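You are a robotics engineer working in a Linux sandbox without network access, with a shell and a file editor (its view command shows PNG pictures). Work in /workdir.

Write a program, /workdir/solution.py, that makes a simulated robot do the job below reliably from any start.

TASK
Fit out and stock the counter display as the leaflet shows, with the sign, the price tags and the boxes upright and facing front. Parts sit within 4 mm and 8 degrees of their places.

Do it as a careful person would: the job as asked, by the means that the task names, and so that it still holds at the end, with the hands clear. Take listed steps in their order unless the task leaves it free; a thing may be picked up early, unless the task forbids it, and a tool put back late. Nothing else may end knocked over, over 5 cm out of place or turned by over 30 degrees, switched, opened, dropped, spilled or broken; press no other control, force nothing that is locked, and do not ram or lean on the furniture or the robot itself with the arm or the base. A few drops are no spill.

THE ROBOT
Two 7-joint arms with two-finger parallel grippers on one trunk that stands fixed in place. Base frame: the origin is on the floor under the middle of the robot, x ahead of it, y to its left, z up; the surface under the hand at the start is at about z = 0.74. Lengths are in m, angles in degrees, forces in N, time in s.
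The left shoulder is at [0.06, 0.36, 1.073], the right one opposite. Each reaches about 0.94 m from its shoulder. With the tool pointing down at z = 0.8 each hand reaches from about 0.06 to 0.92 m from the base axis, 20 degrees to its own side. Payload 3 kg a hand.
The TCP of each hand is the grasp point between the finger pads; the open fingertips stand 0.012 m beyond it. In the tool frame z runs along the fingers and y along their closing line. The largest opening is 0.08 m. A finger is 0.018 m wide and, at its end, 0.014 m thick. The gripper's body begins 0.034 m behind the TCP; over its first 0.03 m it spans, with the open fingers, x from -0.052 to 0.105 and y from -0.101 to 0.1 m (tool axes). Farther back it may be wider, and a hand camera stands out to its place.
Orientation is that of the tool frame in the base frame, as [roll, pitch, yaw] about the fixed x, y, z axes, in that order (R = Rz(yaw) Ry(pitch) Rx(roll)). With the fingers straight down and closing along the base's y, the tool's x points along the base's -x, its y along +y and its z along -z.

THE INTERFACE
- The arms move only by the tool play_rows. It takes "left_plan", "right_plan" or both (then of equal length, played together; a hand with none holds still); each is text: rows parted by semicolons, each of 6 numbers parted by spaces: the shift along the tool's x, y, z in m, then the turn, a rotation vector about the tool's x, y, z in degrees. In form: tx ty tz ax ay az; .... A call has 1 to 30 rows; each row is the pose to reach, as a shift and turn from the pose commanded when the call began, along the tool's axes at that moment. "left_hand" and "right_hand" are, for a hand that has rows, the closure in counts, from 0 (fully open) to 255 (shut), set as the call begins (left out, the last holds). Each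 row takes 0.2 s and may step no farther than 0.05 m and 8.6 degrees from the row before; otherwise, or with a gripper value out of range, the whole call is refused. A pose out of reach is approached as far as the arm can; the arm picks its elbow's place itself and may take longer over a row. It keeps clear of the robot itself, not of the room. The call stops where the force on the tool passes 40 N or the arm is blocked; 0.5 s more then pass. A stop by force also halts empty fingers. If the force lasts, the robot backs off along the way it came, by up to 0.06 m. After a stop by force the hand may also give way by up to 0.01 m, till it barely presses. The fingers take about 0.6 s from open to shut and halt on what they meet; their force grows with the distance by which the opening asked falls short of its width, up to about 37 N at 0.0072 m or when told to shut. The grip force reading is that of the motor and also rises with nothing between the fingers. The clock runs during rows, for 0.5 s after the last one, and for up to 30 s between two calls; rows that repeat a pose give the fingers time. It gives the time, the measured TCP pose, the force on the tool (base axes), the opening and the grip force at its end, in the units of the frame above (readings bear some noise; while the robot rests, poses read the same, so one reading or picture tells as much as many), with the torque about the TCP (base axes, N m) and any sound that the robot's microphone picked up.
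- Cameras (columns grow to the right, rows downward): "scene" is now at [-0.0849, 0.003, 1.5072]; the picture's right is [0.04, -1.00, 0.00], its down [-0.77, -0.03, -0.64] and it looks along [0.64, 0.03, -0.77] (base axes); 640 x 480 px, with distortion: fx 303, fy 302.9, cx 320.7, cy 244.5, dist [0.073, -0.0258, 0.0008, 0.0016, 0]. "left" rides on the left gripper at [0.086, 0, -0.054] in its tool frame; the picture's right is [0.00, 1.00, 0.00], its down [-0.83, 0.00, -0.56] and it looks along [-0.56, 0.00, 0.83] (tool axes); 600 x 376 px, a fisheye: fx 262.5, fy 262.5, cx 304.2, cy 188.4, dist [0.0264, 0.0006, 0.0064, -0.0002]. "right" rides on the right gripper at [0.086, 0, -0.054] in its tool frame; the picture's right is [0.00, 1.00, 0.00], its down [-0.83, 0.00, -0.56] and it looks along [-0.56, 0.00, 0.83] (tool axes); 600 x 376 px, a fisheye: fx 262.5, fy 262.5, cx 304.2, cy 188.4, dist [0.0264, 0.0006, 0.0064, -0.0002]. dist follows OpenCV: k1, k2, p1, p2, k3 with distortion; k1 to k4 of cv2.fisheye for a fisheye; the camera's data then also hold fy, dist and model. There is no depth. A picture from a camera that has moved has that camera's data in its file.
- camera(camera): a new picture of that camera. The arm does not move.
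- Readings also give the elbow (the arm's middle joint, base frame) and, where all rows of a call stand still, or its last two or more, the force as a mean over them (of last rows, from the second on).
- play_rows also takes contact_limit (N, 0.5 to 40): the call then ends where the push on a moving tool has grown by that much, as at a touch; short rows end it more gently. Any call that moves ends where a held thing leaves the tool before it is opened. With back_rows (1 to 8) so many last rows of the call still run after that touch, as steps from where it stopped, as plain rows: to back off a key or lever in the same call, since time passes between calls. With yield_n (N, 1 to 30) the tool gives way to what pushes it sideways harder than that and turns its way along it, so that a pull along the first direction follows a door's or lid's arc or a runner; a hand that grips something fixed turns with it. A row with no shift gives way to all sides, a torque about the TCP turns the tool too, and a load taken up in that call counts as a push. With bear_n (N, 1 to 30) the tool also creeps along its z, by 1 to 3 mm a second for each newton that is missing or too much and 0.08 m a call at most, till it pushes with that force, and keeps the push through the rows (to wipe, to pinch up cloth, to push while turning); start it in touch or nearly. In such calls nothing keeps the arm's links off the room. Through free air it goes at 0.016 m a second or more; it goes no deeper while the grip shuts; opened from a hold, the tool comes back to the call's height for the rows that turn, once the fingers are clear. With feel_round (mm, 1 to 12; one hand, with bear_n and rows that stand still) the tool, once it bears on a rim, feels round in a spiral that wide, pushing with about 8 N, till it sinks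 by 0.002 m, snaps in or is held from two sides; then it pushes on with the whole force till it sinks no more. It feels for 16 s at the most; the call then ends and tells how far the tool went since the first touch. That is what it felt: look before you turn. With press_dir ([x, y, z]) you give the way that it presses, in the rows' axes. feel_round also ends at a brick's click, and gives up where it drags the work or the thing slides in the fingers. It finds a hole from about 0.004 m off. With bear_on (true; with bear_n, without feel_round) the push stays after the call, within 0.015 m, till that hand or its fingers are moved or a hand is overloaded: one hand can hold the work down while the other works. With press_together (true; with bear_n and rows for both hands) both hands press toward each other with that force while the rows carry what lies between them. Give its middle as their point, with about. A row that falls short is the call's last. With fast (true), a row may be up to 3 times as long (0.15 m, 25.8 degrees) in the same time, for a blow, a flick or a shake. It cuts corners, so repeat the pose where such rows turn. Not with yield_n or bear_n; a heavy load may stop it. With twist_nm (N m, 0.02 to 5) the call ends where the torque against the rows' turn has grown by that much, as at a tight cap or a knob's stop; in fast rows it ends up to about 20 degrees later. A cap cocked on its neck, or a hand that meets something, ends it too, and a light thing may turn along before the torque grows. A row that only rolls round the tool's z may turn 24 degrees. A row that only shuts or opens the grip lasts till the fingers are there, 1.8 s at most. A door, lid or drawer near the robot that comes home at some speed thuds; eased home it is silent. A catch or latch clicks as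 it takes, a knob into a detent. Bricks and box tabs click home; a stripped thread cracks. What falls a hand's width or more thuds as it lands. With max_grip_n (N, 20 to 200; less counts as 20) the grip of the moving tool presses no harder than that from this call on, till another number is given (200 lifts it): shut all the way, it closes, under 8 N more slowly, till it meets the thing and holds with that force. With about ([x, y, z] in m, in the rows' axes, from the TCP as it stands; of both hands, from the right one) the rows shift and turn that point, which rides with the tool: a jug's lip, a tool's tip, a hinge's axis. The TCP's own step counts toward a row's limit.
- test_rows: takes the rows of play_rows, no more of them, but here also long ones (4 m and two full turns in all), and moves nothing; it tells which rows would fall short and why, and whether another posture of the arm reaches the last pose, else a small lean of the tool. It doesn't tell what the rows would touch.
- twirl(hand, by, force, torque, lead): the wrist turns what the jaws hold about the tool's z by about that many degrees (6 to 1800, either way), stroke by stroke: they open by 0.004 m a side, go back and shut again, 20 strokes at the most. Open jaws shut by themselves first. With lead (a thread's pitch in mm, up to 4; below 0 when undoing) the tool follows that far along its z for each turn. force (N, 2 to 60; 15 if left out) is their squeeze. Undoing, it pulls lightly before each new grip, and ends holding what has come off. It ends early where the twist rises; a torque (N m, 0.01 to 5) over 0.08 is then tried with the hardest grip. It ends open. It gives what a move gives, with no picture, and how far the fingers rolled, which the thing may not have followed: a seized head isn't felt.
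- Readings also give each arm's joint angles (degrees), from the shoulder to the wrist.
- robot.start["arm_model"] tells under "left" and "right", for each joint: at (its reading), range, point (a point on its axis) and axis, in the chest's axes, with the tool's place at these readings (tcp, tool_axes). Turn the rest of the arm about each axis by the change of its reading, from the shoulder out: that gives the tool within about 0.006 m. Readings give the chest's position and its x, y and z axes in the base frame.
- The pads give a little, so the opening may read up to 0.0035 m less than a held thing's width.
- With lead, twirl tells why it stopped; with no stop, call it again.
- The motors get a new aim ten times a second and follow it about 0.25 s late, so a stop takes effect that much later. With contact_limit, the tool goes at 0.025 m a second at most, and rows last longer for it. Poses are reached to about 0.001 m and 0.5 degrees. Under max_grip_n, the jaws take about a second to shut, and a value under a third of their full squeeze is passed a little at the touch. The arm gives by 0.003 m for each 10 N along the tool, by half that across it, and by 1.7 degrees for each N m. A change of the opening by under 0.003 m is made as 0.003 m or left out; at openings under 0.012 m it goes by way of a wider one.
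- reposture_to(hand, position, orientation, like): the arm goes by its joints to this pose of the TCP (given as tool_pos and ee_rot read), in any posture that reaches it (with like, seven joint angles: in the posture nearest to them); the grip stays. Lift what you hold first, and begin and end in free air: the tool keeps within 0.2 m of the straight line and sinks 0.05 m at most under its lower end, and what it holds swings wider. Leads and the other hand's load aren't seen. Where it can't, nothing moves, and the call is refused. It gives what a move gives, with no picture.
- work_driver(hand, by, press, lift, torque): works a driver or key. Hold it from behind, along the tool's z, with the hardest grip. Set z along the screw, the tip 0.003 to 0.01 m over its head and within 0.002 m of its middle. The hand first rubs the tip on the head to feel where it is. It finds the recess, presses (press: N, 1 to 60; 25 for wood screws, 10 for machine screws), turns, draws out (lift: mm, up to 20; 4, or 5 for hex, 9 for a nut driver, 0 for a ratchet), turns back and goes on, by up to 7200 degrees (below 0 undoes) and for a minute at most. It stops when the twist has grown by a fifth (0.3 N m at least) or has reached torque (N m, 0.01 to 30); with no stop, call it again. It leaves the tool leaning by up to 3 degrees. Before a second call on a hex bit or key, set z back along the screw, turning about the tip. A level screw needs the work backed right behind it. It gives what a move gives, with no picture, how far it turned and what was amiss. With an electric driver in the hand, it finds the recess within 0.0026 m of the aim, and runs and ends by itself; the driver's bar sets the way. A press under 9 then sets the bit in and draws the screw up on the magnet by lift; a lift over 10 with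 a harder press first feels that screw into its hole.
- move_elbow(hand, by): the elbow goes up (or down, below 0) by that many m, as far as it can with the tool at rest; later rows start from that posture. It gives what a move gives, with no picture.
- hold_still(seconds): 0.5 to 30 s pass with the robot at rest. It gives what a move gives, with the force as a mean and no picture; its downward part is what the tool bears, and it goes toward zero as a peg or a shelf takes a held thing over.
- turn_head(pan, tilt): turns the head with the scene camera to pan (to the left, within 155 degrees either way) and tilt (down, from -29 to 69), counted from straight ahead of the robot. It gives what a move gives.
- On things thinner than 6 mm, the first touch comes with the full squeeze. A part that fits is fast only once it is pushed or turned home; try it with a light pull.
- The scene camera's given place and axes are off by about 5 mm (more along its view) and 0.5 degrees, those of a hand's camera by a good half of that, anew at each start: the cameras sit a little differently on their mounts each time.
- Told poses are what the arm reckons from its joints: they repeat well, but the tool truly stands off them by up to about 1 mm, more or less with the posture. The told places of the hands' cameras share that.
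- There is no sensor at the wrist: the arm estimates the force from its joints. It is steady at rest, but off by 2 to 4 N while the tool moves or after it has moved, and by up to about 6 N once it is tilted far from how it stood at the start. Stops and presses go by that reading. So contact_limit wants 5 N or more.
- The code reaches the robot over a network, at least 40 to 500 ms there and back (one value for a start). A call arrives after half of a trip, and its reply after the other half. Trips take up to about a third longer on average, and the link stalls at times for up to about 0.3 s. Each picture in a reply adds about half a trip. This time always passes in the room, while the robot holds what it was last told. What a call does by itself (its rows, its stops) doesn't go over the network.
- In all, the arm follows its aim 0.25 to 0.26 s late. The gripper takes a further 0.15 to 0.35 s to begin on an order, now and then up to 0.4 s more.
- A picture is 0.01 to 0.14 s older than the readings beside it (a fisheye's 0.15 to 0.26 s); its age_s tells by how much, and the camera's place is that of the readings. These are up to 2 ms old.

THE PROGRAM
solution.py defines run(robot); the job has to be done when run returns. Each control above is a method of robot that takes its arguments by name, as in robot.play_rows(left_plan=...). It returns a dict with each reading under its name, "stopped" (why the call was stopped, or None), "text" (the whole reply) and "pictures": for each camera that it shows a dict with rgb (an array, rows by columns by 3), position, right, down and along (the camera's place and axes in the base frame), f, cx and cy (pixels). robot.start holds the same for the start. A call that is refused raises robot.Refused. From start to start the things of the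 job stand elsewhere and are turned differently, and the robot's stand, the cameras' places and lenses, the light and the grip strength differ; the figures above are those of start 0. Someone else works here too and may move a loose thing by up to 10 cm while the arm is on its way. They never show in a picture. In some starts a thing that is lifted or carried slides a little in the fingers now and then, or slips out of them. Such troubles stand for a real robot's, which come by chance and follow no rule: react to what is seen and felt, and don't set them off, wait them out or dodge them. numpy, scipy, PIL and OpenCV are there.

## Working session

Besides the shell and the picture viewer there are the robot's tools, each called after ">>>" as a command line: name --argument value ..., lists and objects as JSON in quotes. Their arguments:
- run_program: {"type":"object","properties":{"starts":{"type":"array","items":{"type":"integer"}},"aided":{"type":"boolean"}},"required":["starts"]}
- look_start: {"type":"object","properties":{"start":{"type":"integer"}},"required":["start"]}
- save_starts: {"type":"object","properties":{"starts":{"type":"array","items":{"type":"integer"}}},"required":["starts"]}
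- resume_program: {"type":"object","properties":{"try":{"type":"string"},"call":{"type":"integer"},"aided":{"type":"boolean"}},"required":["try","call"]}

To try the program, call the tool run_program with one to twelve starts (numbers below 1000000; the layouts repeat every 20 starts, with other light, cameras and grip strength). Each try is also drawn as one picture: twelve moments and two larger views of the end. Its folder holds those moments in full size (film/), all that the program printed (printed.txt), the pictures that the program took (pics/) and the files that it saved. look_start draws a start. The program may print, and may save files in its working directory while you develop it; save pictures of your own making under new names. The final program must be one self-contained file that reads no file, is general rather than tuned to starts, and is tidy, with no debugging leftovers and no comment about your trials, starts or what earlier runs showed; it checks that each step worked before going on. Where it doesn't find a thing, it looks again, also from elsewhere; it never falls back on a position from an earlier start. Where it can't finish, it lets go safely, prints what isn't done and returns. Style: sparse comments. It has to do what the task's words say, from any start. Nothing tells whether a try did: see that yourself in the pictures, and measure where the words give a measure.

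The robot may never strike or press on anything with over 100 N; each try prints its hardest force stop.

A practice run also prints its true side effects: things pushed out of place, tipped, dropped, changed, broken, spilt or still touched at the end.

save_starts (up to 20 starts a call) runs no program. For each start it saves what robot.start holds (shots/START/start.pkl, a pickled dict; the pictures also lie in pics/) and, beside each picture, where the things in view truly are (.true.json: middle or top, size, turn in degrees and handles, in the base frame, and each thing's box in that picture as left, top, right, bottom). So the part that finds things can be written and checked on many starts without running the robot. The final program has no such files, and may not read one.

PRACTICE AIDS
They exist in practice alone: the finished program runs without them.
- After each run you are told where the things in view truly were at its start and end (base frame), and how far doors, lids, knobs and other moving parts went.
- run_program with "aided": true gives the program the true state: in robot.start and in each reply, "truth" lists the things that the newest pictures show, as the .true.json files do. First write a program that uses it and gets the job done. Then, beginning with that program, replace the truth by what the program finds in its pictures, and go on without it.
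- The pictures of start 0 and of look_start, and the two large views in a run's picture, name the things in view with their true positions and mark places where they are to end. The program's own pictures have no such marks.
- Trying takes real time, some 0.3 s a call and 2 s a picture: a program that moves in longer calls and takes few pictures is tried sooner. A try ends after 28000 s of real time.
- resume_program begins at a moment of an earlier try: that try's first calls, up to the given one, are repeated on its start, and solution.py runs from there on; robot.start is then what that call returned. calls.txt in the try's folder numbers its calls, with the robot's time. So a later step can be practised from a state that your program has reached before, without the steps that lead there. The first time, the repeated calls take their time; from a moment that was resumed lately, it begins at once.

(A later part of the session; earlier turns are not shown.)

```bash
cd /workdir && wc -l src/*.py && cat src/p1_model.py src/p2_vision.py
```

```text
  225 src/p1_model.py
  507 src/p2_vision.py
  259 src/p3_plan.py
  152 src/p4_body.py
  220 src/p5_room.py
  372 src/p6_job.py
 1735 total
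"""Fits out and stocks the counter display as its leaflet shows."""
from collections import namedtuple
from contextlib import suppress
from itertools import chain, cycle, product

import cv2
import numpy as np
from numpy.linalg import inv, norm
from scipy.ndimage import gaussian_filter1d, map_coordinates
from scipy.spatial.transform import Rotation

MM = 0.001
DEG = np.pi / 180
TABLE = 0.74
OPEN, SPAN = 0.08, 0.06
HANDS = ('left', 'right')
RANDOM = np.random.default_rng(0)


# ---------------------------------------------------------------- geometry

def frame(p=(0, 0, 0), R=np.eye(3)):
    T = np.eye(4)
    T[:3, :3], T[:3, 3] = R, p
    return T


def frames(p, R):
    T = np.tile(np.eye(4), (len(R), 1, 1))
    T[:, :3, :3], T[:, :3, 3] = R, p
    return T


def turns(axes, degrees):
    return Rotation.from_euler(axes, np.reshape(degrees, (-1, len(axes))), degrees=True).as_matrix()


def shift(x=0, y=0, z=0):
    return frame((x, y, z))


def turn(axis, degrees):
    i = 'xyz'.index(axis)
    j, k = (i + 1) % 3, (i + 2) % 3
    T = np.eye(4)
    T[j, j] = T[k, k] = np.cos(degrees * DEG)
    T[k, j] = np.sin(degrees * DEG)
    T[j, k] = -T[k, j]
    return T


def nudge(d):
    return frame(d[:3], Rotation.from_rotvec(d[3:6]).as_matrix())


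def offset(A, B):
    """Shift and rotation vector that lead from pose A to pose B, in A's axes."""
    T = inv(A) @ B
    return np.r_[T[:3, 3], Rotation.from_matrix(T[:3, :3]).as_rotvec()]


def differ(A, B, mm, degrees):
    d = offset(A, B)
    return norm(d[:3]) > mm * MM or norm(d[3:]) > degrees * DEG


def blend(A, B, t):
    return A @ nudge(offset(A, B) * t)


def apply(T, P):
    return np.asarray(P) @ T[:3, :3].T + T[:3, 3]


def unit(v):
    return v / (norm(v, axis=-1, keepdims=True) + 1e-12)


def heading(T):
    return np.arctan2(T[1, 0], T[0, 0]) / DEG


def level(T):
    return shift(*T[:3, 3]) @ turn('z', heading(T))


DOWN = turn('y', 180)

# A box, or if round a cylinder along its x axis.
Solid = namedtuple('Solid', 'pose half round', defaults=[False])


def block(x0, x1, y0, y1, z0, z1):
    lo, hi = np.array([x0, y0, z0]) * MM, np.array([x1, y1, z1]) * MM
    return Solid(frame((lo + hi) / 2), abs(hi - lo) / 2)


def placed(T, solids):
    return [s._replace(pose=T @ s.pose) for s in solids]


# ---------------------------------------------------------------- the kit
# A thing's x runs along it, its z up, and its printed front faces -y.

Kind = namedtuple('Kind', 'name form colour half')


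def kind(name, form, colour, *size):
    return Kind(name, form, colour, tuple(s * MM / 2 for s in size))


DIVIDER = kind('divider', 'plate', 'blue', 110, 4, 68)
SIGN = kind('sign', 'plate', 'orange', 200, 3, 150)
TAGS = {c: kind(c + ' tag', 'plate', c, 72, 3, 58) for c in ('yellow', 'green', 'white', 'red')}
BOX = kind('box', 'box', 'yellow', 200, 45, 45)
GREEN, RED, SILVER = (kind(c + ' roll', 'roll', c, 198.5, 46, 46) for c in ('green', 'red', 'silver'))
BEVEL = 3.5 * MM


class Thing:
    def __init__(self, kind, pose):
        self.kind, self.pose = kind, pose

    @property
    def solid(self):
        return Solid(self.pose, np.array(self.kind.half), self.kind.form == 'roll')

    @property
    def toppled(self):
        return self.kind.form == 'plate' and abs(self.pose[2, 1]) > np.sin(15 * DEG)


def flips(kind):
    """The turns about the vertical that leave a thing as good as it was."""
    return (0, 180) if kind.form == 'roll' or kind == DIVIDER else (0,)


def tipped(kind, end, degrees):
    """The move that tips a thing up about the foot of its end 1 or -1."""
    foot = shift(end * kind.half[0], 0, -kind.half[2])
    return foot @ turn('y', end * degrees) @ inv(foot)


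# The display's x runs to the right, its y to the back and its z up from the table; in mm.
LOWER, UPPER = (-73.1, 24.8), (74.8, 85.4)
LOWER_TAGS, UPPER_TAGS, SIGN_SLOT = (-145.7, 9.8), (2.2, 70), (147.3, 85)
BAY = 112.5

HOLDERS = [block(-6.2, 6.2, y - 60, y + 60, z, z + 15) for y, z in (LOWER, UPPER)]
HOLDERS += [block(x - 41, x + 41, y - 5.7, y + 5.7, z, z + 15)
            for x in (-BAY, BAY) for y, z in (LOWER_TAGS, UPPER_TAGS)]
HOLDERS += [block(-105, 105, SIGN_SLOT[0] - 5.6, SIGN_SLOT[0] + 5.6, 85, 114.6)]
BASE = [block(-222, 222, -153.5, 153.5, 0, 9.6)]
TIERS = [block(-222, 222, -140, -4, 10, LOWER[1]), block(-222, 222, -4, 153, 10, 70),
         block(-222, 222, 8.1, 153, 70, UPPER[1])]
WALLS = [block(s * 218.5, s * 222, y - 64, y + 64, z, z + 30) for s in (-1, 1) for y, z in (LOWER, UPPER)]
DISPLAY = HOLDERS + BASE + TIERS + WALLS

LEAFLET = Solid(turn('x', -27.5) @ shift(z=0.15), np.array([0.21, 0.005, 0.15]))

Place = namedtuple('Place', 'name kind pose')


def seat_pose(kind, x, y, foot):
    return shift(x * MM, y * MM, (foot - 0.8) * MM + kind.half[2])


def leaflet_steps():
    """The places of all parts on the display, in the leaflet's order."""
    steps = []

    def add(name, kind, x, y, foot, yaw=0):
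        steps.append(Place(name, kind, seat_pose(kind, x, y, foot) @ turn('z', yaw)))

    def pair(name, kind, x, tier, spread):
        add(name + ', back', kind, x, tier[0] + spread, tier[1])
        add(name + ', front', kind, x, tier[0] - spread, tier[1])

    def top_roll(kind, x, tier):
        add(kind.name + ', top', kind, x, tier[0], tier[1] + 34)

    add('upper divider', DIVIDER, 0, *UPPER, yaw=90)
    add('lower divider', DIVIDER, 0, *LOWER, yaw=90)
    add('sign', SIGN, 0, *SIGN_SLOT)
    for colour, x, row in (('yellow', -BAY, UPPER_TAGS), ('green', BAY, UPPER_TAGS),
                           ('white', -BAY, LOWER_TAGS), ('red', BAY, LOWER_TAGS)):
        add(colour + ' tag', TAGS[colour], x, *row)
    pair('box', BOX, -BAY, UPPER, 30.75)
    pair('top box', BOX, -BAY, (UPPER[0], UPPER[1] + 45), 30.75)
    pair(GREEN.name, GREEN, BAY, UPPER, 31)
    top_roll(GREEN, BAY, UPPER)
    pair(RED.name, RED, BAY, LOWER, 31)
    pair(SILVER.name, SILVER, -BAY, LOWER, 31)
    top_roll(RED, BAY, LOWER)
    top_roll(SILVER, -BAY, LOWER)
    return steps


# ---------------------------------------------------------------- the hand

CAMERA = frame((0.086, 0, -0.054), np.array([[0, 1, 0], [-0.8264, 0, -0.563], [-0.563, 0, 0.8264]]).T)
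PALM = [block(-20, 20, -101, 101, -66, -34), block(-31, 31, -103, 103, -110, -66)]
WRIST = [block(20, 113, -16, 16, -110, -45), block(-53, -20, -16, 16, -85, -45),
         block(-26, 26, -103, 103, -155, -110), block(-26, 26, -46, 46, -260, -110),
         block(-38, 38, -37, 37, -260, -110), block(-46, 46, -26, 26, -260, -110)]


def other(hand):
    return HANDS[1 - HANDS.index(hand)]


def fingers(opening):
    y = opening / MM / 2
    return [block(-w, w, s * y, s * (y + thick), z0, z1) for s in (-1, 1)
            for w, thick, z0, z1 in ((9, 14.5, -7, 12), (9, 17.5, -12, -7), (10, 21, -18, -12), (11, 26, -34, -18))]


def pads(opening):
    y = opening / MM / 2
    return [block(-8.4, 8.6, s * (y - 0.2), s * (y + 8.9), -4.8, 11) for s in (-1, 1)]


def hand_solids(opening):
    return fingers(opening) + PALM + WRIST


# ---------------------------------------------------------------- pictures

def ramp(x, zero, one):
    return np.clip((x - zero) / (one - zero), 0, 1)


def white_point(rgb):
    """The colour of the bright grey surfaces in a picture."""
    px = rgb[::3, ::3].reshape(-1, 3).astype(float)
    px = px[(px.max(1) > 60) & (px.max(1) < 245)]
    tint = np.ones(3)
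    for limit in (0.35, 0.2, 0.12):
        q = px / tint
        grey = px[1 - q.min(1) / q.max(1) < limit]
        if len(grey) < 50:
            return np.full(3, 170.0)
        grey = grey[grey.sum(1) >= np.median(grey.sum(1))]
        tint = np.median(grey / grey.mean(1, keepdims=True), 0)
    return tint * np.percentile(grey.mean(1), 70)


# Hue from and to in degrees, and the saturations at which the colour begins and is sure.
HUES = {'red': (-15, 20, 0.25, 0.42), 'orange': (27, 41.5, 0.72, 0.85), 'yellow': (41, 60, 0.3, 0.45),
        'green': (72, 165, 0.22, 0.38), 'blue': (200, 245, 0.25, 0.42), 'wood': (22, 40, 0.18, 0.32)}


class View:
    """A picture with its camera."""

    def __init__(self, picture, mount=np.eye(4), white=None, hand=None, opening=None):
        self.hand, self.opening = hand, opening
        u, _, v = np.linalg.svd(np.array([picture['right'], picture['down'], picture['along']], float).T)
        self.told = frame(picture['position'], u @ v)
        self.pose, self.tool = self.told @ mount, self.told @ inv(CAMERA)
        self.focal = np.array([picture['f'], picture.get('fy', picture['f'])])
        self.centre = np.array([picture['cx'], picture['cy']])
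        self.dist = np.array(picture['dist'], float)
        self.fisheye = picture['model'] == 'fisheye'
        self.white = white_point(picture['rgb']) if white is None else white
        self.rgb = cv2.GaussianBlur((picture['rgb'] / self.white).astype(np.float32), (0, 0), 0.6)
        self.hsv = cv2.cvtColor(self.rgb, cv2.COLOR_RGB2HSV)
        self.colours = {}
        self.usable = np.zeros(self.rgb.shape[:2], np.uint8)
        self.usable[3:-3, 3:-3] = 1
        if self.fisheye:
            rows, cols = np.indices(self.usable.shape)
            self.usable[np.hypot(cols - self.centre[0], rows - self.centre[1]) > 1.06 * self.focal[0]] = 0
        self.in_frame = self.usable.copy()
        if hand:
            self.cover(placed(self.tool, fingers(opening) + PALM))

    @property
    def eye(self):
        return self.pose[:3, 3]

    def project(self, P):
        q = (P - self.eye) @ self.pose[:3, :3]
        k = self.dist
        if self.fisheye:
            r = np.hypot(q[..., 0], q[..., 1]) + 1e-12
            t = np.arctan2(r, q[..., 2])
            xy = q[..., :2] * (t * np.polyval([*k[::-1], 1], np.minimum(t * t, 2.5)) / r)[..., None]
        else:
            x, y = np.moveaxis(q[..., :2] / np.maximum(q[..., 2:], 1e-3), -1, 0)
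            r2 = np.minimum(x * x + y * y, 2.5)
            grow = np.polyval([k[4], k[1], k[0], 1], r2)
            xy = np.stack([x * grow + 2 * k[2] * x * y + k[3] * (r2 + 2 * x * x),
                           y * grow + 2 * k[3] * x * y + k[2] * (r2 + 2 * y * y)], -1)
        return xy * self.focal + self.centre

    def cover(self, solids, margin=2.5 * MM):
        """Marks the pixels that these solids fill as unusable."""
        corners = np.array(list(product((-1, 0, 1), repeat=3)))
        for s in solids:
            size = s.half + margin
            pieces = int(size.max() / 0.008) + 1
            along = np.eye(3)[size.argmax()] * size / pieces
            for k in range(1 - pieces, pieces, 2):
                uv = self.project(apply(s.pose, corners * (size - along * (pieces - 1)) + k * along))
                cv2.fillConvexPoly(self.usable, cv2.convexHull(uv.clip(-2000, 2000).round().astype(np.int32)), 0)

    def sample(self, image, uv):
        return map_coordinates(image, [uv[..., 1], uv[..., 0]], order=1)

    def shows(self, P, solids=(), mask=None):
        mask = np.float32(self.usable if mask is None else mask)
        return (self.sample(mask, self.project(P)) > 0.99) & ~hidden(P, self.eye, solids)

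    def colour(self, name):
        """How surely each pixel has this colour, from 0 to 1."""
        if name not in self.colours:
            self.colours[name] = self.classify(name)
        return self.colours[name]

    def classify(self, name):
        hue, sat, value = np.moveaxis(self.hsv, -1, 0)
        if name == 'dark':
            return ramp(value / (cv2.morphologyEx(value, cv2.MORPH_CLOSE, np.ones((21, 21))) + 0.02), 0.75, 0.5)
        if name == 'print':
            return ramp(cv2.blur(abs(value - cv2.blur(value, (3, 3))), (5, 5)), 0.006, 0.016)
        if name == 'text':
            return np.minimum(4 * cv2.blur(self.colour('dark') * ramp(sat, 0.35, 0.2), (9, 9)), 1)
        if name in ('white', 'silver'):
            return np.maximum(ramp(sat, 0.27, 0.15) * ramp(value, 0.25, 0.4), self.colour('blue'))
        first, last, faint, strong = HUES[name]
        hue = (hue + 60) % 360 - 60
        found = ramp(hue, first - 2, first + 2) * ramp(hue, last + 2, last - 2) * ramp(sat, faint, strong)
        if name == 'wood':
            found = found * ramp(sat, 0.88, 0.78)
        return found * ramp(value, 0.08, 0.16)


def hidden(P, eye, solids):
    """Which of the points lie behind one of the solids."""
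    out = np.zeros(len(P), bool)
    for s in solids:
        back = inv(s.pose)
        p, half = apply(back, P), s.half - 0.4 * MM
        d = apply(back, eye) - p + 1e-12
        a, b = (-half - p) / d, (half - p) / d
        enter, leave = np.minimum(a, b).max(1).clip(0, 1), np.maximum(a, b).min(1).clip(0, 1)
        hit = enter < leave
        if s.round:
            t = np.clip(-(p * d)[:, 1:].sum(1) / (d * d)[:, 1:].sum(1), enter, leave)
            hit &= norm((p + t[:, None] * d)[:, 1:], axis=1) < half[1]
        out |= hit
    return out


# ---------------------------------------------------------------- fitting models to edges

def outline(solid, eye, creases=()):
    """Points on a solid's outline and on its creases along these axes, with their tangents and outward normals."""
    e, half, axes = apply(inv(solid.pose), eye), solid.half, np.eye(3)
    step = max(norm(np.maximum(abs(e) - half, 0)) / 70, 0.7 * MM)
    parts = []

    def line(middle, axis, normal):
        n = max(int(2 * half[axis] / step), 2)
        along = np.linspace(-1, 1, n) * max(half[axis] - 0.6 * step, 0.2 * half[axis])
        parts.append([middle + np.outer(along, axes[axis]), np.tile(axes[axis], (n, 1)), np.tile(normal, (n, 1))])

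    def radial(angle):
        return np.stack([0 * angle, np.cos(angle), np.sin(angle)], -1)

    if solid.round:
        facing, span = np.arctan2(e[2], e[1]), np.arccos(min(half[1] / norm(e[1:]), 1))
        out = radial(np.arange(-np.pi, np.pi, step / half[1]))
        for s in (-1, 1):
            line(half[1] * radial(facing + s * span), 0, radial(facing + s * span))
            rim = s * (half[0] - BEVEL) * axes[0] + (half[1] - BEVEL) * out
            outward, endward = ((e - rim) * out).sum(1), s * (e - rim)[:, 0]
            normal = unit(abs(endward)[:, None] * out + abs(outward)[:, None] * s * axes[0])
            parts.append([x[outward * endward < 0] for x in (rim + BEVEL * normal, np.cross(axes[0], out), normal)])
    else:
        for a, sb, sc in product(range(3), (-1, 1), (-1, 1)):
            b, c = (a + 1) % 3, (a + 2) % 3
            faces = int(sb * e[b] > half[b]) + int(sc * e[c] > half[c])
            normal = sb * axes[b] + sc * axes[c]
            if faces == 1 or (faces == 2 and a in creases):
                line(normal * half, a, normal)
    if not parts:
        return np.zeros((3, 0, 3))
    P, tangent, normal = (np.concatenate(x) for x in zip(*parts))
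    return apply(solid.pose, P), tangent @ solid.pose[:3, :3].T, normal @ solid.pose[:3, :3].T
< truncated lines 400-470 >
...bust_step(J, edges.miss, edges.weight, sigma, drift, reach / 2.5)
        pose, fringe = pose @ nudge(step), step[6]
    met = (abs(edges.miss - J @ step) < 1.0) & (edges.weight > 0.3)
    ends = abs(unit(edges.slope) @ pose[:3, 0]) > 0.4
    return Fit(pose, met.sum() / max(len(met), 1), met.sum(), (met[ends].sum() + 1) / (ends.sum() + 1))


def join(edge_sets):
    return Edges(*(np.concatenate(x) for x in zip(*edge_sets)))


def fit_thing(views, thing, blockers, sigma, reaches=(5, 4, 3, 2, 2)):
    creases = {BOX: (0, 1, 2), TAGS['white']: (0,)}.get(thing.kind, ())

    def edges_at(pose, reach):
        solid = thing.solid._replace(pose=pose)
        return join([find_edges(v, [solid], blockers, reach, thing.kind.colour, creases) for v in views])
    return fit_pose(edges_at, thing.pose, sigma, reaches)


def refit(views, thing, blockers, sigma, starts):
    """The best of the fits from the thing's pose and from the other starts, which are given in its frame."""
    fits = [fit_thing(views, Thing(thing.kind, thing.pose @ T), blockers, sigma) for T in (np.eye(4), *starts)]
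    return max(fits, key=lambda fit: fit.support + 0.01 * (fit is fits[0]))


def display_edges(view, pose, blockers, reach):
    blockers = placed(pose, DISPLAY) + blockers
    return join([find_edges(view, placed(pose, HOLDERS + BASE), blockers, reach, 'dark'),
                 find_edges(view, placed(pose, TIERS + WALLS), blockers, reach, 'light')])


def fit_display(view, pose, blockers, focus):
    """The display's pose in this picture, judged mostly by its edges near the point focus."""
    def edges_at(T, reach):
        edges = display_edges(view, T, blockers, reach)
        return edges._replace(weight=edges.weight * (1 + 5 * ramp(norm(edges.P - focus, axis=1), 0.09, 0.04)))
    return fit_pose(edges_at, pose, spread(1.5, 1.5, 0.4, 0, 0, 0.2), (5, 3, 2, 1.5))


def calibrate(views, pose, blockers):
    """Fits the display's pose and the hand cameras' mounts to the display's and the finger pads' edges."""
    sigma = np.r_[spread(30, 30, 0.2, 0, 0, 5), np.tile(spread(2.5, 2.5, 4, 0.3, 0.3, 0.3), 2),
                  np.full(3 * len(views), 0.5 * MM), 0.4]
    x = np.zeros(len(sigma))
    for reach in (10, 7, 5, 3, 2, 1.5, 1.5):
        rows, found = [], []
        for n, view in enumerate(views):
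            m, own = 6 + 6 * HANDS.index(view.hand), 18 + 3 * n
            view.pose = frame(x[own:own + 3]) @ view.told @ nudge(x[m:m + 6])
            seen = display_edges(view, pose @ nudge(x), blockers, reach)
            tips = placed(frame(x[own:own + 3]) @ view.tool, pads(view.opening))
            tips = find_edges(view, tips, [], 1.5 * reach, 'dark', mask=view.in_frame)
            edges, k = join([seen, tips._replace(weight=tips.weight * (reach < 6))]), len(seen.P)
            J = np.zeros((len(edges.P), len(x)))
            J[:, m:m + 6], J[:, -1] = -leverage(edges, view.pose), 1
            J[:k, :6], J[:k, own:own + 3] = leverage(seen, pose @ nudge(x)), -seen.slope
            rows.append(J)
            found.append(edges)
        J, edges = np.concatenate(rows), join(found)
        step = robust_step(J, edges.miss, edges.weight, sigma, x, reach / 2.5)
        x[:-1] += step[:-1]
    met = (abs(edges.miss - J @ step) < 1.0) & (edges.weight > 0.3)
    mounts = {hand: nudge(x[6 + 6 * i:]) for i, hand in enumerate(HANDS)}
    return Fit(pose @ nudge(x), met.mean(), met.sum(), 1), mounts


# ---------------------------------------------------------------- prints and held things

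def detail(image, blur):
    return cv2.GaussianBlur(image, (0, 0), blur) - cv2.GaussianBlur(image, (0, 0), 2.5 * blur)


def faces_backward(view, thing, blockers):
    """Whether the picture shows that the thing's printed front is on its +y side."""
    a, b, c = np.array(thing.kind.half) / MM
    eye, along = apply(inv(thing.pose), view.eye), np.linspace(-0.7, 0.7, 40) * a
    heights = (0.55, 0.85) if thing.kind == BOX else (-0.2, 0.65)
    face = apply(thing.pose, grid(along, [np.sign(eye[1]) * b], np.linspace(*heights, 20) * c))
    if abs(eye[1]) - b * MM < (0.25 if thing.kind == BOX else 0.15) * norm(eye) or view.shows(face, blockers).mean() < 0.9:
        return False

    def colours(P):
        return [view.sample(view.rgb[..., k], view.project(P)).reshape(40, -1) + 0.03 for k in range(3)]

    red, green, blue = colours(face)
    if thing.kind == BOX:
        top = colours(apply(thing.pose, grid(along, np.linspace(-0.8, 0.8, 9) * b, [c])))
        printed = ramp(np.median(green / red) / np.median(top[1] / top[0]), 1.02, 1.15)
    else:
        printed = ramp(abs(detail(np.log(red + green + (3 if thing.kind == SIGN else 1) * blue), 0.8)).mean(), 0.013, 0.022)
    return printed == (eye[1] > 0)


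def fit_held_plate(view, kind, grip, sigma):
    """Fits a plate that is seen edge-on between the fingers; its sides tell only its sideways place."""
    hand, side = placed(view.tool, fingers(view.opening) + PALM), view.tool[:3, 1]

    def edges_at(T, reach):
        edges = find_edges(view, [Thing(kind, T @ inv(grip)).solid], hand, reach, kind.colour, mask=view.in_frame)
        across = abs(unit(edges.slope) @ side) > 0.7
        slope = np.where(across[:, None], np.outer(edges.slope @ side, side), edges.slope)
        return edges._replace(slope=slope, weight=edges.weight * np.where(across, 0.3, 1))
    return inv(fit_pose(edges_at, view.tool, sigma, (14, 9, 5, 3, 2)).pose @ inv(grip)) @ view.tool


def slide(before, after, kind, grip):
    """How a held box or roll has moved in the tool's frame between two pictures, and how well its print matched."""
    a, b, c = np.array(kind.half) / MM
    ends = grid((-a, a), *[np.arange(-0.8 * b, 0.8 * b, 1.2)] * 2)
    top = grid(np.arange(3 - a, a - 3, 1.2), np.arange(-0.65 * b, 0.65 * b, 1.2), [c])
    if kind.form == 'roll':
        top[:, 2] = np.sqrt(top[:, 2] ** 2 - top[:, 1] ** 2)
    held = Thing(kind, inv(grip) @ turn('x', np.arctan2(grip[1, 2], -grip[2, 2]) / DEG))
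    P = apply(held.pose, np.r_[ends[norm(ends[:, 1:], axis=1) < 0.8 * b * MM], top])
    P = P[before.shows(apply(before.tool, P), placed(before.tool, [held.solid])) & (P[:, 0] > -0.015)]

    def print_at(view, blur, Q):
        red, green, blue = np.moveaxis(view.rgb.clip(0.03, 1.1), -1, 0)
        layers = np.log(red + green + blue), 3 * (red - green) / (red + green + blue)
        uv = view.project(apply(view.tool, Q))
        return np.concatenate([view.sample(np.tanh(4 * detail(layer, blur)), uv) for layer in layers], -1)

    best = np.array([0, 4, 0])
    for blur, count, size in ((6, 2500, 1), (4, 1000, 0.6), (3, 400, 0.25), (1.5, 300, 0.1), (1.5, 200, 0.03)):
        interest = abs(print_at(before, blur, P)).reshape(2, -1).sum(0) + 0.05
        Q = P[RANDOM.choice(len(P), 400, p=interest / interest.sum())]
        X = np.r_[[best, 0 * best], best + RANDOM.normal(size=(count, 3)) * size * [5, 7, 5]]
        moves = np.array([nudge([x * MM, 0, z * MM, 0, pitch * DEG, 0]) for x, z, pitch in X])
        match = unit(print_at(after, blur, Q @ moves[:, :3, :3].transpose(0, 2, 1) + moves[:, None, :3, 3]))
        match = match @ unit(print_at(before, blur, Q))
        k = (match - 0.01 * norm(X, axis=1)).argmax()
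        best = X[k]
    return moves[k], match[k]


# ---------------------------------------------------------------- searching by colour

def sweep(view, probes, centre, extent, cell, yaws):
    """Scores level poses about centre by probes of (image, points that should be lit in it); best first."""
    n = int(extent / cell)
    pad = int(max(norm(points[:, :2], axis=1).max() for _, points in probes) / cell) + 1
    ticks = np.arange(-n - pad, n + pad + 1) * cell
    x, y = np.meshgrid(centre[0] + ticks, centre[1] + ticks, indexing='ij')
    score, pixels = np.ones((len(yaws), 2 * n + 1, 2 * n + 1), np.float32), {}
    for image, points in probes:
        image, layers = np.float32(np.where(view.usable, image, 0.3)), {}
        for z in set(points[:, 2]):
            if z not in pixels:
                pixels[z] = view.project(np.dstack([x, y, np.full(x.shape, centre[2] + z)])).astype(np.float32)
            layers[z] = cv2.remap(image, pixels[z], None, cv2.INTER_LINEAR, borderValue=0.3)
        for plane, yaw in zip(score, yaws):
            cells = np.round(apply(turn('z', yaw), points)[:, :2] / cell).astype(int) + pad
            total = np.zeros_like(plane)
            for (i, j), z in zip(cells, points[:, 2]):
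                total += layers[z][i:i + 2 * n + 1, j:j + 2 * n + 1]
            plane *= total / len(points)
    score = np.array([cv2.GaussianBlur(plane, (0, 0), 0.7) for plane in score])
    best, which, found = score.max(0), score.argmax(0), []
    x, y = x[pad:-pad, pad:-pad], y[pad:-pad, pad:-pad]
    length = norm(probes[0][1][:, :2], axis=1).max()
    while len(found) < 8 and best.max() > 0.15:
        p = np.unravel_index(best.argmax(), best.shape)
        pose = shift(x[p], y[p], centre[2]) @ turn('z', yaws[which[p]])
        found.append((best[p], pose))
        local = abs(np.dstack([x - x[p], y - y[p]]) @ pose[:2, :2])
        best[(local[..., 0] < 1.7 * length) & (local[..., 1] < 0.035)] = 0
    return found


def grid(xs, ys, zs):
    return np.array(list(product(xs, ys, zs)), float) * MM


def both(values):
    return [s * v for v in values for s in (-1, 1)]


def spot_display(view, near=None):
    """Likely poses of the display, from its dark holders on light tiers."""
    dark = view.colour('dark')
    bars = [apply(s.pose, np.outer(np.linspace(-0.8, 0.8, 7), s.half * (s.half == s.half.max())) + s.half * [0, 0, 0.6])
            for s in HOLDERS]
    floors = [grid(both([25, 70, 120, 170, 205]), [y - 45, y - 25, y + 25, y + 45], [z]) for y, z in (LOWER, UPPER)]
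    probes = [(dark, np.concatenate(bars).round(4)), (view.colour('white') * (1 - dark), np.concatenate(floors))]
    if near is None:
        return sweep(view, probes, (0.65, 0, TABLE), 0.45, 4 * MM, np.arange(0, 360, 3))
    return sweep(view, probes, near[:3, 3], 0.05, 2 * MM, heading(near) + np.arange(-6, 6.1, 1))


def colour_probes(view, kind, gap):
    """What a thing of this kind should look like, gap mm inside and outside its outline."""
    a, b, c = np.array(kind.half) / MM
    own, along = view.colour(kind.colour), np.linspace(gap - a, a - gap, 9)
    if kind.form == 'plate':
        face = grid(along, [0], [c - 1.5 * gap, c / 2, 0])
        around = np.r_[grid(both([a + gap]), [0], [0, c / 2, c - gap]), grid(along[1::2], [0], [c + 3 * gap])]
        if kind in (SIGN, DIVIDER):
            return [(own, face), (1 - own, around)]
        wood = np.maximum(view.colour('wood'), view.colour('orange'))
        rim = np.r_[grid(along, [0], [c]), grid(both([a - 1.5]), [0], [0, c / 2])]
        board = grid(along[::2], both([16]), [-c])
        return [(cv2.dilate(own, np.ones((2, 2))), rim), (1 - wood, face), (wood, around[:6]), (np.maximum(wood, 0.4), np.r_[around[6:], board])]
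    if kind.form == 'box':
        around = np.r_[grid(along[::2], both([b + 12]), [c]), grid(both([a + 2 * gap]), [-12, 0, 12], [c])]
        return [(own, grid(along, [gap - b, 0, b - gap], [c])), (1 - 0.7 * own, around)]
    inside = grid(both([15, 45, 75, a - gap] if kind == SILVER else [60, 75, a - gap]), [gap + 2 - b, 0, b - gap - 2], [8])
    around = np.r_[grid(along[::2], both([b + gap + 3]), [0]), grid(both([a + 2 * gap]), [-10, 0, 10], [18])]
    if kind == SILVER:
        return [(own, inside), (0.6 + 0.4 * view.colour('print'), inside), (np.maximum(view.colour('wood'), 0.7 - 0.7 * own), around)]
    return [(own, inside), (1 - own, around)]


def footing(kind):
    """Height of a thing's middle in the rack or on a tray."""
    return TABLE + kind.half[2] + (10 * MM if kind.form == 'plate' else 3.8 * MM)


def spot(view, kind, centre, extent, cell):
    """Likely poses of things of this kind that stand at the height of centre, best first."""
    return sweep(view, colour_probes(view, kind, 1.5 * cell / MM), centre, extent, cell, np.arange(0, 180, 3))


def spot_fallen(views, kind, origin, ceiling):
    """Likely poses, at any tilt, of a plate that fell from origin and whose lowest point lies under ceiling."""
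    a, _, c = np.array(kind.half) / MM
    row, column = np.linspace(-0.8, 0.8, 5) * a, np.linspace(-0.6, 0.6, 3) * c
    parts = (np.r_[grid(row, [0], both([c - 2])), grid(both([a - 2]), [0], column)], grid(row, [0], [-0.75 * c]),
             grid(row / 3, [0], [0.15 * c]), grid(row, [0], both([c + 6])), grid(both([a + 6]), [0], column))

    def poses(X):
        R = turns('yxz', X[:, 3:])
        return level(origin) @ frames(X[:, :3] * MM + np.outer(abs(R[:, 2]) @ kind.half + TABLE - origin[2, 3], [0, 0, 1]), R)

    def score(view, T):
        own = np.where(view.usable, cv2.dilate(view.colour(kind.colour), np.ones((2, 2))), 0.3)
        uv = [view.project(P @ T[:, :3, :3].transpose(0, 2, 1) + T[:, None, :3, 3]) for P in parts]
        rim, foot, middle, over, beside = (view.sample(own, p).mean(1) for p in uv)
        text = view.sample(view.colour('text'), uv[2]).mean(1)
        front = (((view.eye - T[:, :3, 3]) * T[:, :3, 1]).sum(1) < 0) & (kind in TAGS.values())
        return (np.prod(0.1 + np.array([rim, foot, np.where(front, text, middle * (1 - text))]), 0)
                * np.sqrt((1.1 - over) * (1.1 - beside)))

    low, high = np.array([[-400, -400, 0, -25, -130, -70], [400, 400, (ceiling - TABLE) / MM, 25, 130, 70]])
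    X = RANDOM.uniform(low, high, (60000, 6))
    X[:, [0, 1, 3, 5]] = RANDOM.normal(size=(len(X), 4)) * [35, 50, 5, 15]
    for size in (1, 0.7, 0.5, 0.3, 0.2):
        X = X[np.argsort(-np.prod([score(view, poses(X)) for view in views], 0))]
        distinct = np.unique(np.round(X[:, [0, 1, 4]] / 25), axis=0, return_index=True)[1]
        best = X[np.sort(distinct)[:int(100 * size)]]
        X = np.repeat(best, 80, 0)
        X = np.r_[best, (X + RANDOM.normal(size=X.shape) * size * [6, 6, 5, 4, 10, 5]).clip(low, high)]
    return poses(best[:8])


def holder(thing):
    """The slotted holder round a standing plate's foot."""
    a, _, c = np.array(thing.kind.half) / MM
    return placed(thing.pose, [block(-a - 5, a + 5, -5.7, 5.7, -c - 1, (30 if thing.kind == SIGN else 15) - c)])


def spot_leaflet(view):
    """The leaflet on its stand: a leaning printed sheet, brighter than what lies behind it."""
    busy = view.colour('print')
    paper = ramp(cv2.dilate(view.hsv[..., 2], np.ones((3, 3))), 0.75, 0.95) * view.colour('white')
    sheet = grid(np.linspace(-190, 190, 9), [0], np.linspace(-120, 120, 7))
    rim, around = (np.r_[grid(np.linspace(-200, 200, 9), [0], [149 + k]), grid(both([210 + k]), [0], [0, 60, 120])]
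                   for k in (-10, 22))
    probes = [(image, apply(LEAFLET.pose, P).round(3)) for image, P in ((busy, sheet), (paper, rim), (1 - busy, around))]
    return sweep(view, probes, (0.85, 0, TABLE), 0.8, 6 * MM, np.arange(-135, -44, 3))
```

```bash
cd /workdir && cat src/p5_room.py
```

```text
# ---------------------------------------------------------------- what is where

PARK = {'left': shift(0.32, 0.62, 1.15) @ DOWN, 'right': shift(0.32, -0.62, 1.15) @ DOWN}
FURNITURE = [block(0, 2000, -1500, 1500, 700, 748), block(1040, 2000, -1500, 1500, 700, 2000)]
RASTER = grid((400, 680), (0, 250, -250, 500, -500), [TABLE / MM + 30])
GROUPS = ((RED,), (GREEN,), (SILVER,), (BOX,), (SIGN, DIVIDER, *TAGS.values()))


def rim_points(thing):
    a, b, c = np.array(thing.kind.half) / MM
    return apply(thing.pose, grid(np.linspace(-a, a, 5), both([b + 1]), [12 if thing.kind.form == 'roll' else c + 1]))


def overlap(a, b):
    return clearance(a.pose[None], [Solid(np.eye(4), np.array(a.kind.half) * [0.9, 0.6, 0.6])], [b.solid])[0] < 0


class Room:
    """What is known of the things on the table, and the ways to find out more."""

    def __init__(self, body, kit):
        self.body, self.kit = body, kit
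        self.display, self.fixtures, self.rack, self.things = None, list(FURNITURE), [], []
        self.dropped = {}

    def obstacles(self, but=None):
        display = [] if self.display is None else placed(self.display, DISPLAY)
        rack = self.rack if but and but.toppled else []
        return self.fixtures + display + rack + [t.solid for t in self.things if t is not but]

    def blockers(self, thing):
        return self.obstacles(thing) + (holder(thing) if thing.kind.form == 'plate' and not thing.toppled else [])

    def missing(self, kind):
        return self.kit.count(kind) - sum(t.kind == kind for t in self.things)

    def on_display(self, pose):
        return (abs(apply(inv(self.display), pose[:3, 3]))[:2] < BASE[0].half[:2]).all()

    def park(self, hand):
        if differ(self.body.tool(hand), PARK[hand], 20, 10):
            self.body.travel(hand, PARK[hand], self.obstacles())
            self.body.untwist(hand)

    def go(self, hand, pose):
        self.park(other(hand))
        self.body.travel(hand, pose, self.obstacles())

    def overviews(self):
        """Pictures of the table from the head, with the hands out of the way."""
        for pan in (0, 25, -25):
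            for hand in HANDS:
                self.park(hand)
            self.body.call('turn_head', pan=pan, tilt=50)
            yield self.body.look('scene')

    def look_at(self, centre, points, distance, hands=HANDS, yaw=0, asides=(0,), shun=None):
        body = self.body
        choices = [(cost + 2 * norm(centre - body.arms[hand].points[0]), hand, pose) for hand in hands
                   for cost, pose in body.vantages(hand, centre, points, distance, yaw, asides, self.obstacles(), shun)]
        if not choices:
            raise Setback('there is no place to look from')
        _, hand, pose = min(choices, key=lambda c: c[0])
        self.go(hand, pose)
        body.untwist(hand)
        if body.opening(hand) < OPEN - 4 * MM:
            body.grip(hand, OPEN)
        return body.look(hand)

    def look_closely(self, thing, hands, yaw, shun=None):
        """A picture of one thing from above and, unless it is a roll, a little from its front."""
        front = np.sign((turn('z', yaw) @ DOWN)[:3, 1] @ thing.pose[:3, 1]) or 1
        asides = {'plate': (0.4, -0.4), 'box': (0.5, -0.5), 'roll': (0, 0.3, -0.3)}[thing.kind.form]
        top = raised(thing.pose, thing.kind.half[2] * 0.7)[:3, 3]
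        distance = 0.155 + 0.7 * thing.kind.half[0]
        return self.look_at(top, rim_points(thing), distance, hands, yaw, [a * front for a in asides], shun)

    def survey(self):
        scene = next(self.overviews())
        for _, pose in spot_leaflet(scene)[:1]:
            self.fixtures += placed(pose, [LEAFLET._replace(half=LEAFLET.half + 0.015)])
        for kind in (SIGN, DIVIDER, BOX, SILVER, RED, GREEN):
            self.things += self.glimpse(scene, kind)[:self.missing(kind)]
        self.find_display(scene)
        for kinds in GROUPS:
            rough = [t for t in self.things if t.kind in kinds]
            if rough:
                centre = np.median([t.pose[:3, 3] for t in rough], 0) - np.array([0.03, 0, 0.02]) * (SIGN in kinds)
                points = np.concatenate([rim_points(t) for t in rough])
                view = self.look_at(centre, np.r_[[centre], points[norm(points - centre, axis=1) < 0.3]], 0.33)
                self.things = [t for t in self.things if t not in rough]
                for kind in kinds:
                    self.detect(view, kind, centre, 0.28)
        dev('survey', self)  #DEV
        for kinds in GROUPS[::-1]:
            clues = [t.pose[:3, 3] for t in self.things if t.kind in kinds]
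            for kind in kinds:
                while self.missing(kind) and self.search(kind, clues and [np.mean(clues, 0)]):
                    pass
        self.rack = [s for t in self.things if t.kind.form == 'plate' for s in holder(t)]

    def find_display(self, *scenes):
        """Measures the display, and with it the hand cameras; what stands on it moves along with it."""
        riders = [] if self.display is None else [(t, inv(self.display) @ t.pose) for t in self.things if self.on_display(t.pose)]
        points = grid((-220, -110, 0, 110, 220), (-150, 0, 150), [120])

        def assume(pose):
            self.display = pose
            for thing, seat in riders:
                thing.pose = pose @ seat

        for scene in chain(scenes, self.overviews()):
            for _, rough in spot_display(scene)[:2]:
                assume(rough)
                views = [self.look_at(apply(rough, (0, 0, 0.05)), apply(rough, points), 0.31, [hand], side * yaw)
                         for hand, side in zip(HANDS, (1, -1)) for yaw in (20, -45, -110)]
                for _, pose in spot_display(views[1], rough)[:1]:
                    assume(pose)
                fit, mounts = calibrate(views, self.display, [t.solid for t in self.things])
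                dev('calibrated', self, fit)  #DEV
                if fit.support > 0.5:
                    assume(fit.pose)
                    self.body.mounts = mounts
                    self.body.whites = {h: np.median([v.white for v in views if v.hand == h], 0) for h in HANDS}
                    return
        raise Setback('the display was not found')

    def glimpse(self, scene, kind):
        """Rough places of things of this kind that aren't known yet."""
        found = [Thing(kind, pose) for _, pose in spot(scene, kind, (0.55, 0, footing(kind)), 0.8, 4 * MM)]
        return [t for t in found if not any(known.kind == kind and overlap(t, known) for known in self.things)]

    def detect(self, view, kind, centre, extent):
        """Adds the missing things of this kind that the picture shows; tells whether there were any."""
        found, before = [], len(self.things)
        for score, pose in spot(view, kind, (*centre[:2], footing(kind)), extent, 2 * MM):
            thing = Thing(kind, pose)
            fit = fit_thing([view], thing, self.blockers(thing), spread(10, 10, 0.3, 0, 0, 5))
            in_sight = view.shows(rim_points(thing), self.obstacles()).mean() > 0.45
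            if in_sight and fit.support > max(0.55, 0.22 / score) and fit.count > 15:
                away = fit.pose[0, 1 if kind.form == 'plate' else 0] > 0
                found.append((score * fit.support, Thing(kind, fit.pose @ turn('z', 0 if away else 180))))
        for _, thing in sorted(found, key=lambda f: -f[0]):
            if self.missing(kind) and not any(overlap(thing, known) for known in self.things):
                self.things.append(thing)
        return len(self.things) > before

    def scan(self, kind, centre, yaw):
        with suppress(Setback):
            view = self.look_at(centre, centre + grid((-100, 0, 100), (-100, 0, 100), [40]), 0.3, yaw=yaw)
            dev('note', self, 'scan', kind.name, str(centre.round(2)))  #DEV
            return self.detect(view, kind, centre, 0.28)
        return False

    def hunt(self, kind, origin):
        """Looks from three sides for a plate that fell from origin, however it lies; tells whether it turned up."""
        ceiling = TABLE + (0.13 if self.on_display(origin) else 0.03)
        centre, first = np.r_[origin[:2, 3], (TABLE + ceiling) / 2], RANDOM.uniform(-20, 20)
        points = centre + grid((-60, 0, 60), (-60, 0, 60), [20])
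        views = [self.look_at(centre, points, 0.24, yaw=first + yaw) for yaw in (0, 100, -100)]
        things = [Thing(kind, pose) for pose in spot_fallen(views, kind, origin, ceiling)]
        starts = shift(z=-8 * MM), shift(z=-18 * MM)
        fits = [refit(views, thing, self.blockers(thing), spread(5, 5, 5, 8, 5, 5), starts) for thing in things]
        fit = max(enumerate(fits), key=lambda f: f[1].support + 0.3 * f[1].ends - 0.01 * f[0])[1]
        thing = Thing(kind, fit.pose)
        dev('hunt', self, views[0], thing, fit)  #DEV
        if not thing.toppled and any(self.detect(view, kind, centre, 0.1) for view in views):
            return True
        if kind in TAGS.values() and thing.toppled:
            upside_down = any(faces_backward(view, thing, self.blockers(thing)) for view in views)
        else:
            upside_down = thing.pose[2, 2] < 0
        thing.pose = thing.pose @ turn('x', 180 * upside_down)
        known = any(t.kind == kind and overlap(t, thing) for t in self.things)
        if fit.support > 0.7 and fit.ends > 0.55 and fit.count > 60 and not known:
            self.things.append(thing)
        return thing in self.things

    def search(self, kind, clues=()):
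        """Looks from one place after another for a missing thing; tells whether it turned up."""
        with suppress(Setback):
            if kind in self.dropped and self.hunt(kind, self.dropped[kind]):
                return True
        glimpses = (t.pose[:3, 3] for scene in self.overviews() for t in self.glimpse(scene, kind)[:2])
        spots = chain(product(clues, (60, -60, 0)), ((centre, 0) for centre in chain(glimpses, RASTER)))
        return any(self.scan(kind, centre, yaw) for centre, yaw in spots)

    def recover(self, thing, last_seen):
        self.things.remove(thing)
        if thing.kind.form == 'plate':
            self.dropped[thing.kind] = last_seen
        self.search(thing.kind, [np.r_[last_seen[:2, 3], footing(thing.kind)]])

    def confirm(self, thing, hands, yaw):
        """Corrects a thing's pose by a close look, or by two where one leaves doubt; tells whether it is there."""
        views, blockers = [self.look_closely(thing, hands, yaw)], self.blockers(thing)
        least = 0.42 if thing.kind.form == 'roll' else 0.55
        fit = fit_thing(views, thing, blockers, spread(4, 4, 0.5, 0, 0.5, 3))
        dev('measure', self, views[0], thing, fit)  #DEV
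        if fit.support < least + 0.15 or fit.ends < 0.5 or differ(thing.pose, fit.pose, 2.8, 3):
            views.append(self.look_closely(thing, HANDS, yaw, views[0].eye))
            flat = Thing(thing.kind, raised(level(thing.pose), -abs(thing.pose[2, 0]) * thing.kind.half[0]))
            skews = [shift(x * MM) for x in (-6, 6)] + [shift(y=y * MM) @ turn('z', a) for y in (-8, 8) for a in (-4, 0, 4)]
            fit = refit(views, thing if thing.toppled else flat, blockers, spread(6, 6, 0.5, 0, 0.3, 4), skews)
            if fit.support < 0.8:
                tips = [tipped(thing.kind, end, degrees) for end in (-1, 1) for degrees in (4, 8, 13, 19)]
                raked = refit(views, flat, blockers, spread(6, 6, 3, 2, 3, 4), tips)
                if raked.support > fit.support + 0.12 and raked.pose[2, 3] > flat.pose[2, 3] - 1.5 * MM:
                    fit = raked
            dev('again', self, views[1], thing, fit)  #DEV
        if fit.support < least or fit.ends < 0.4:
            self.recover(thing, thing.pose)
            return False
        thing.pose = fit.pose
        if 180 not in flips(thing.kind) and any(faces_backward(view, thing, blockers) for view in views):
            dev('note', self, 'BACKWARD')  #DEV
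            thing.pose = thing.pose @ turn('x' if thing.toppled else 'z', 180)
        return True
```

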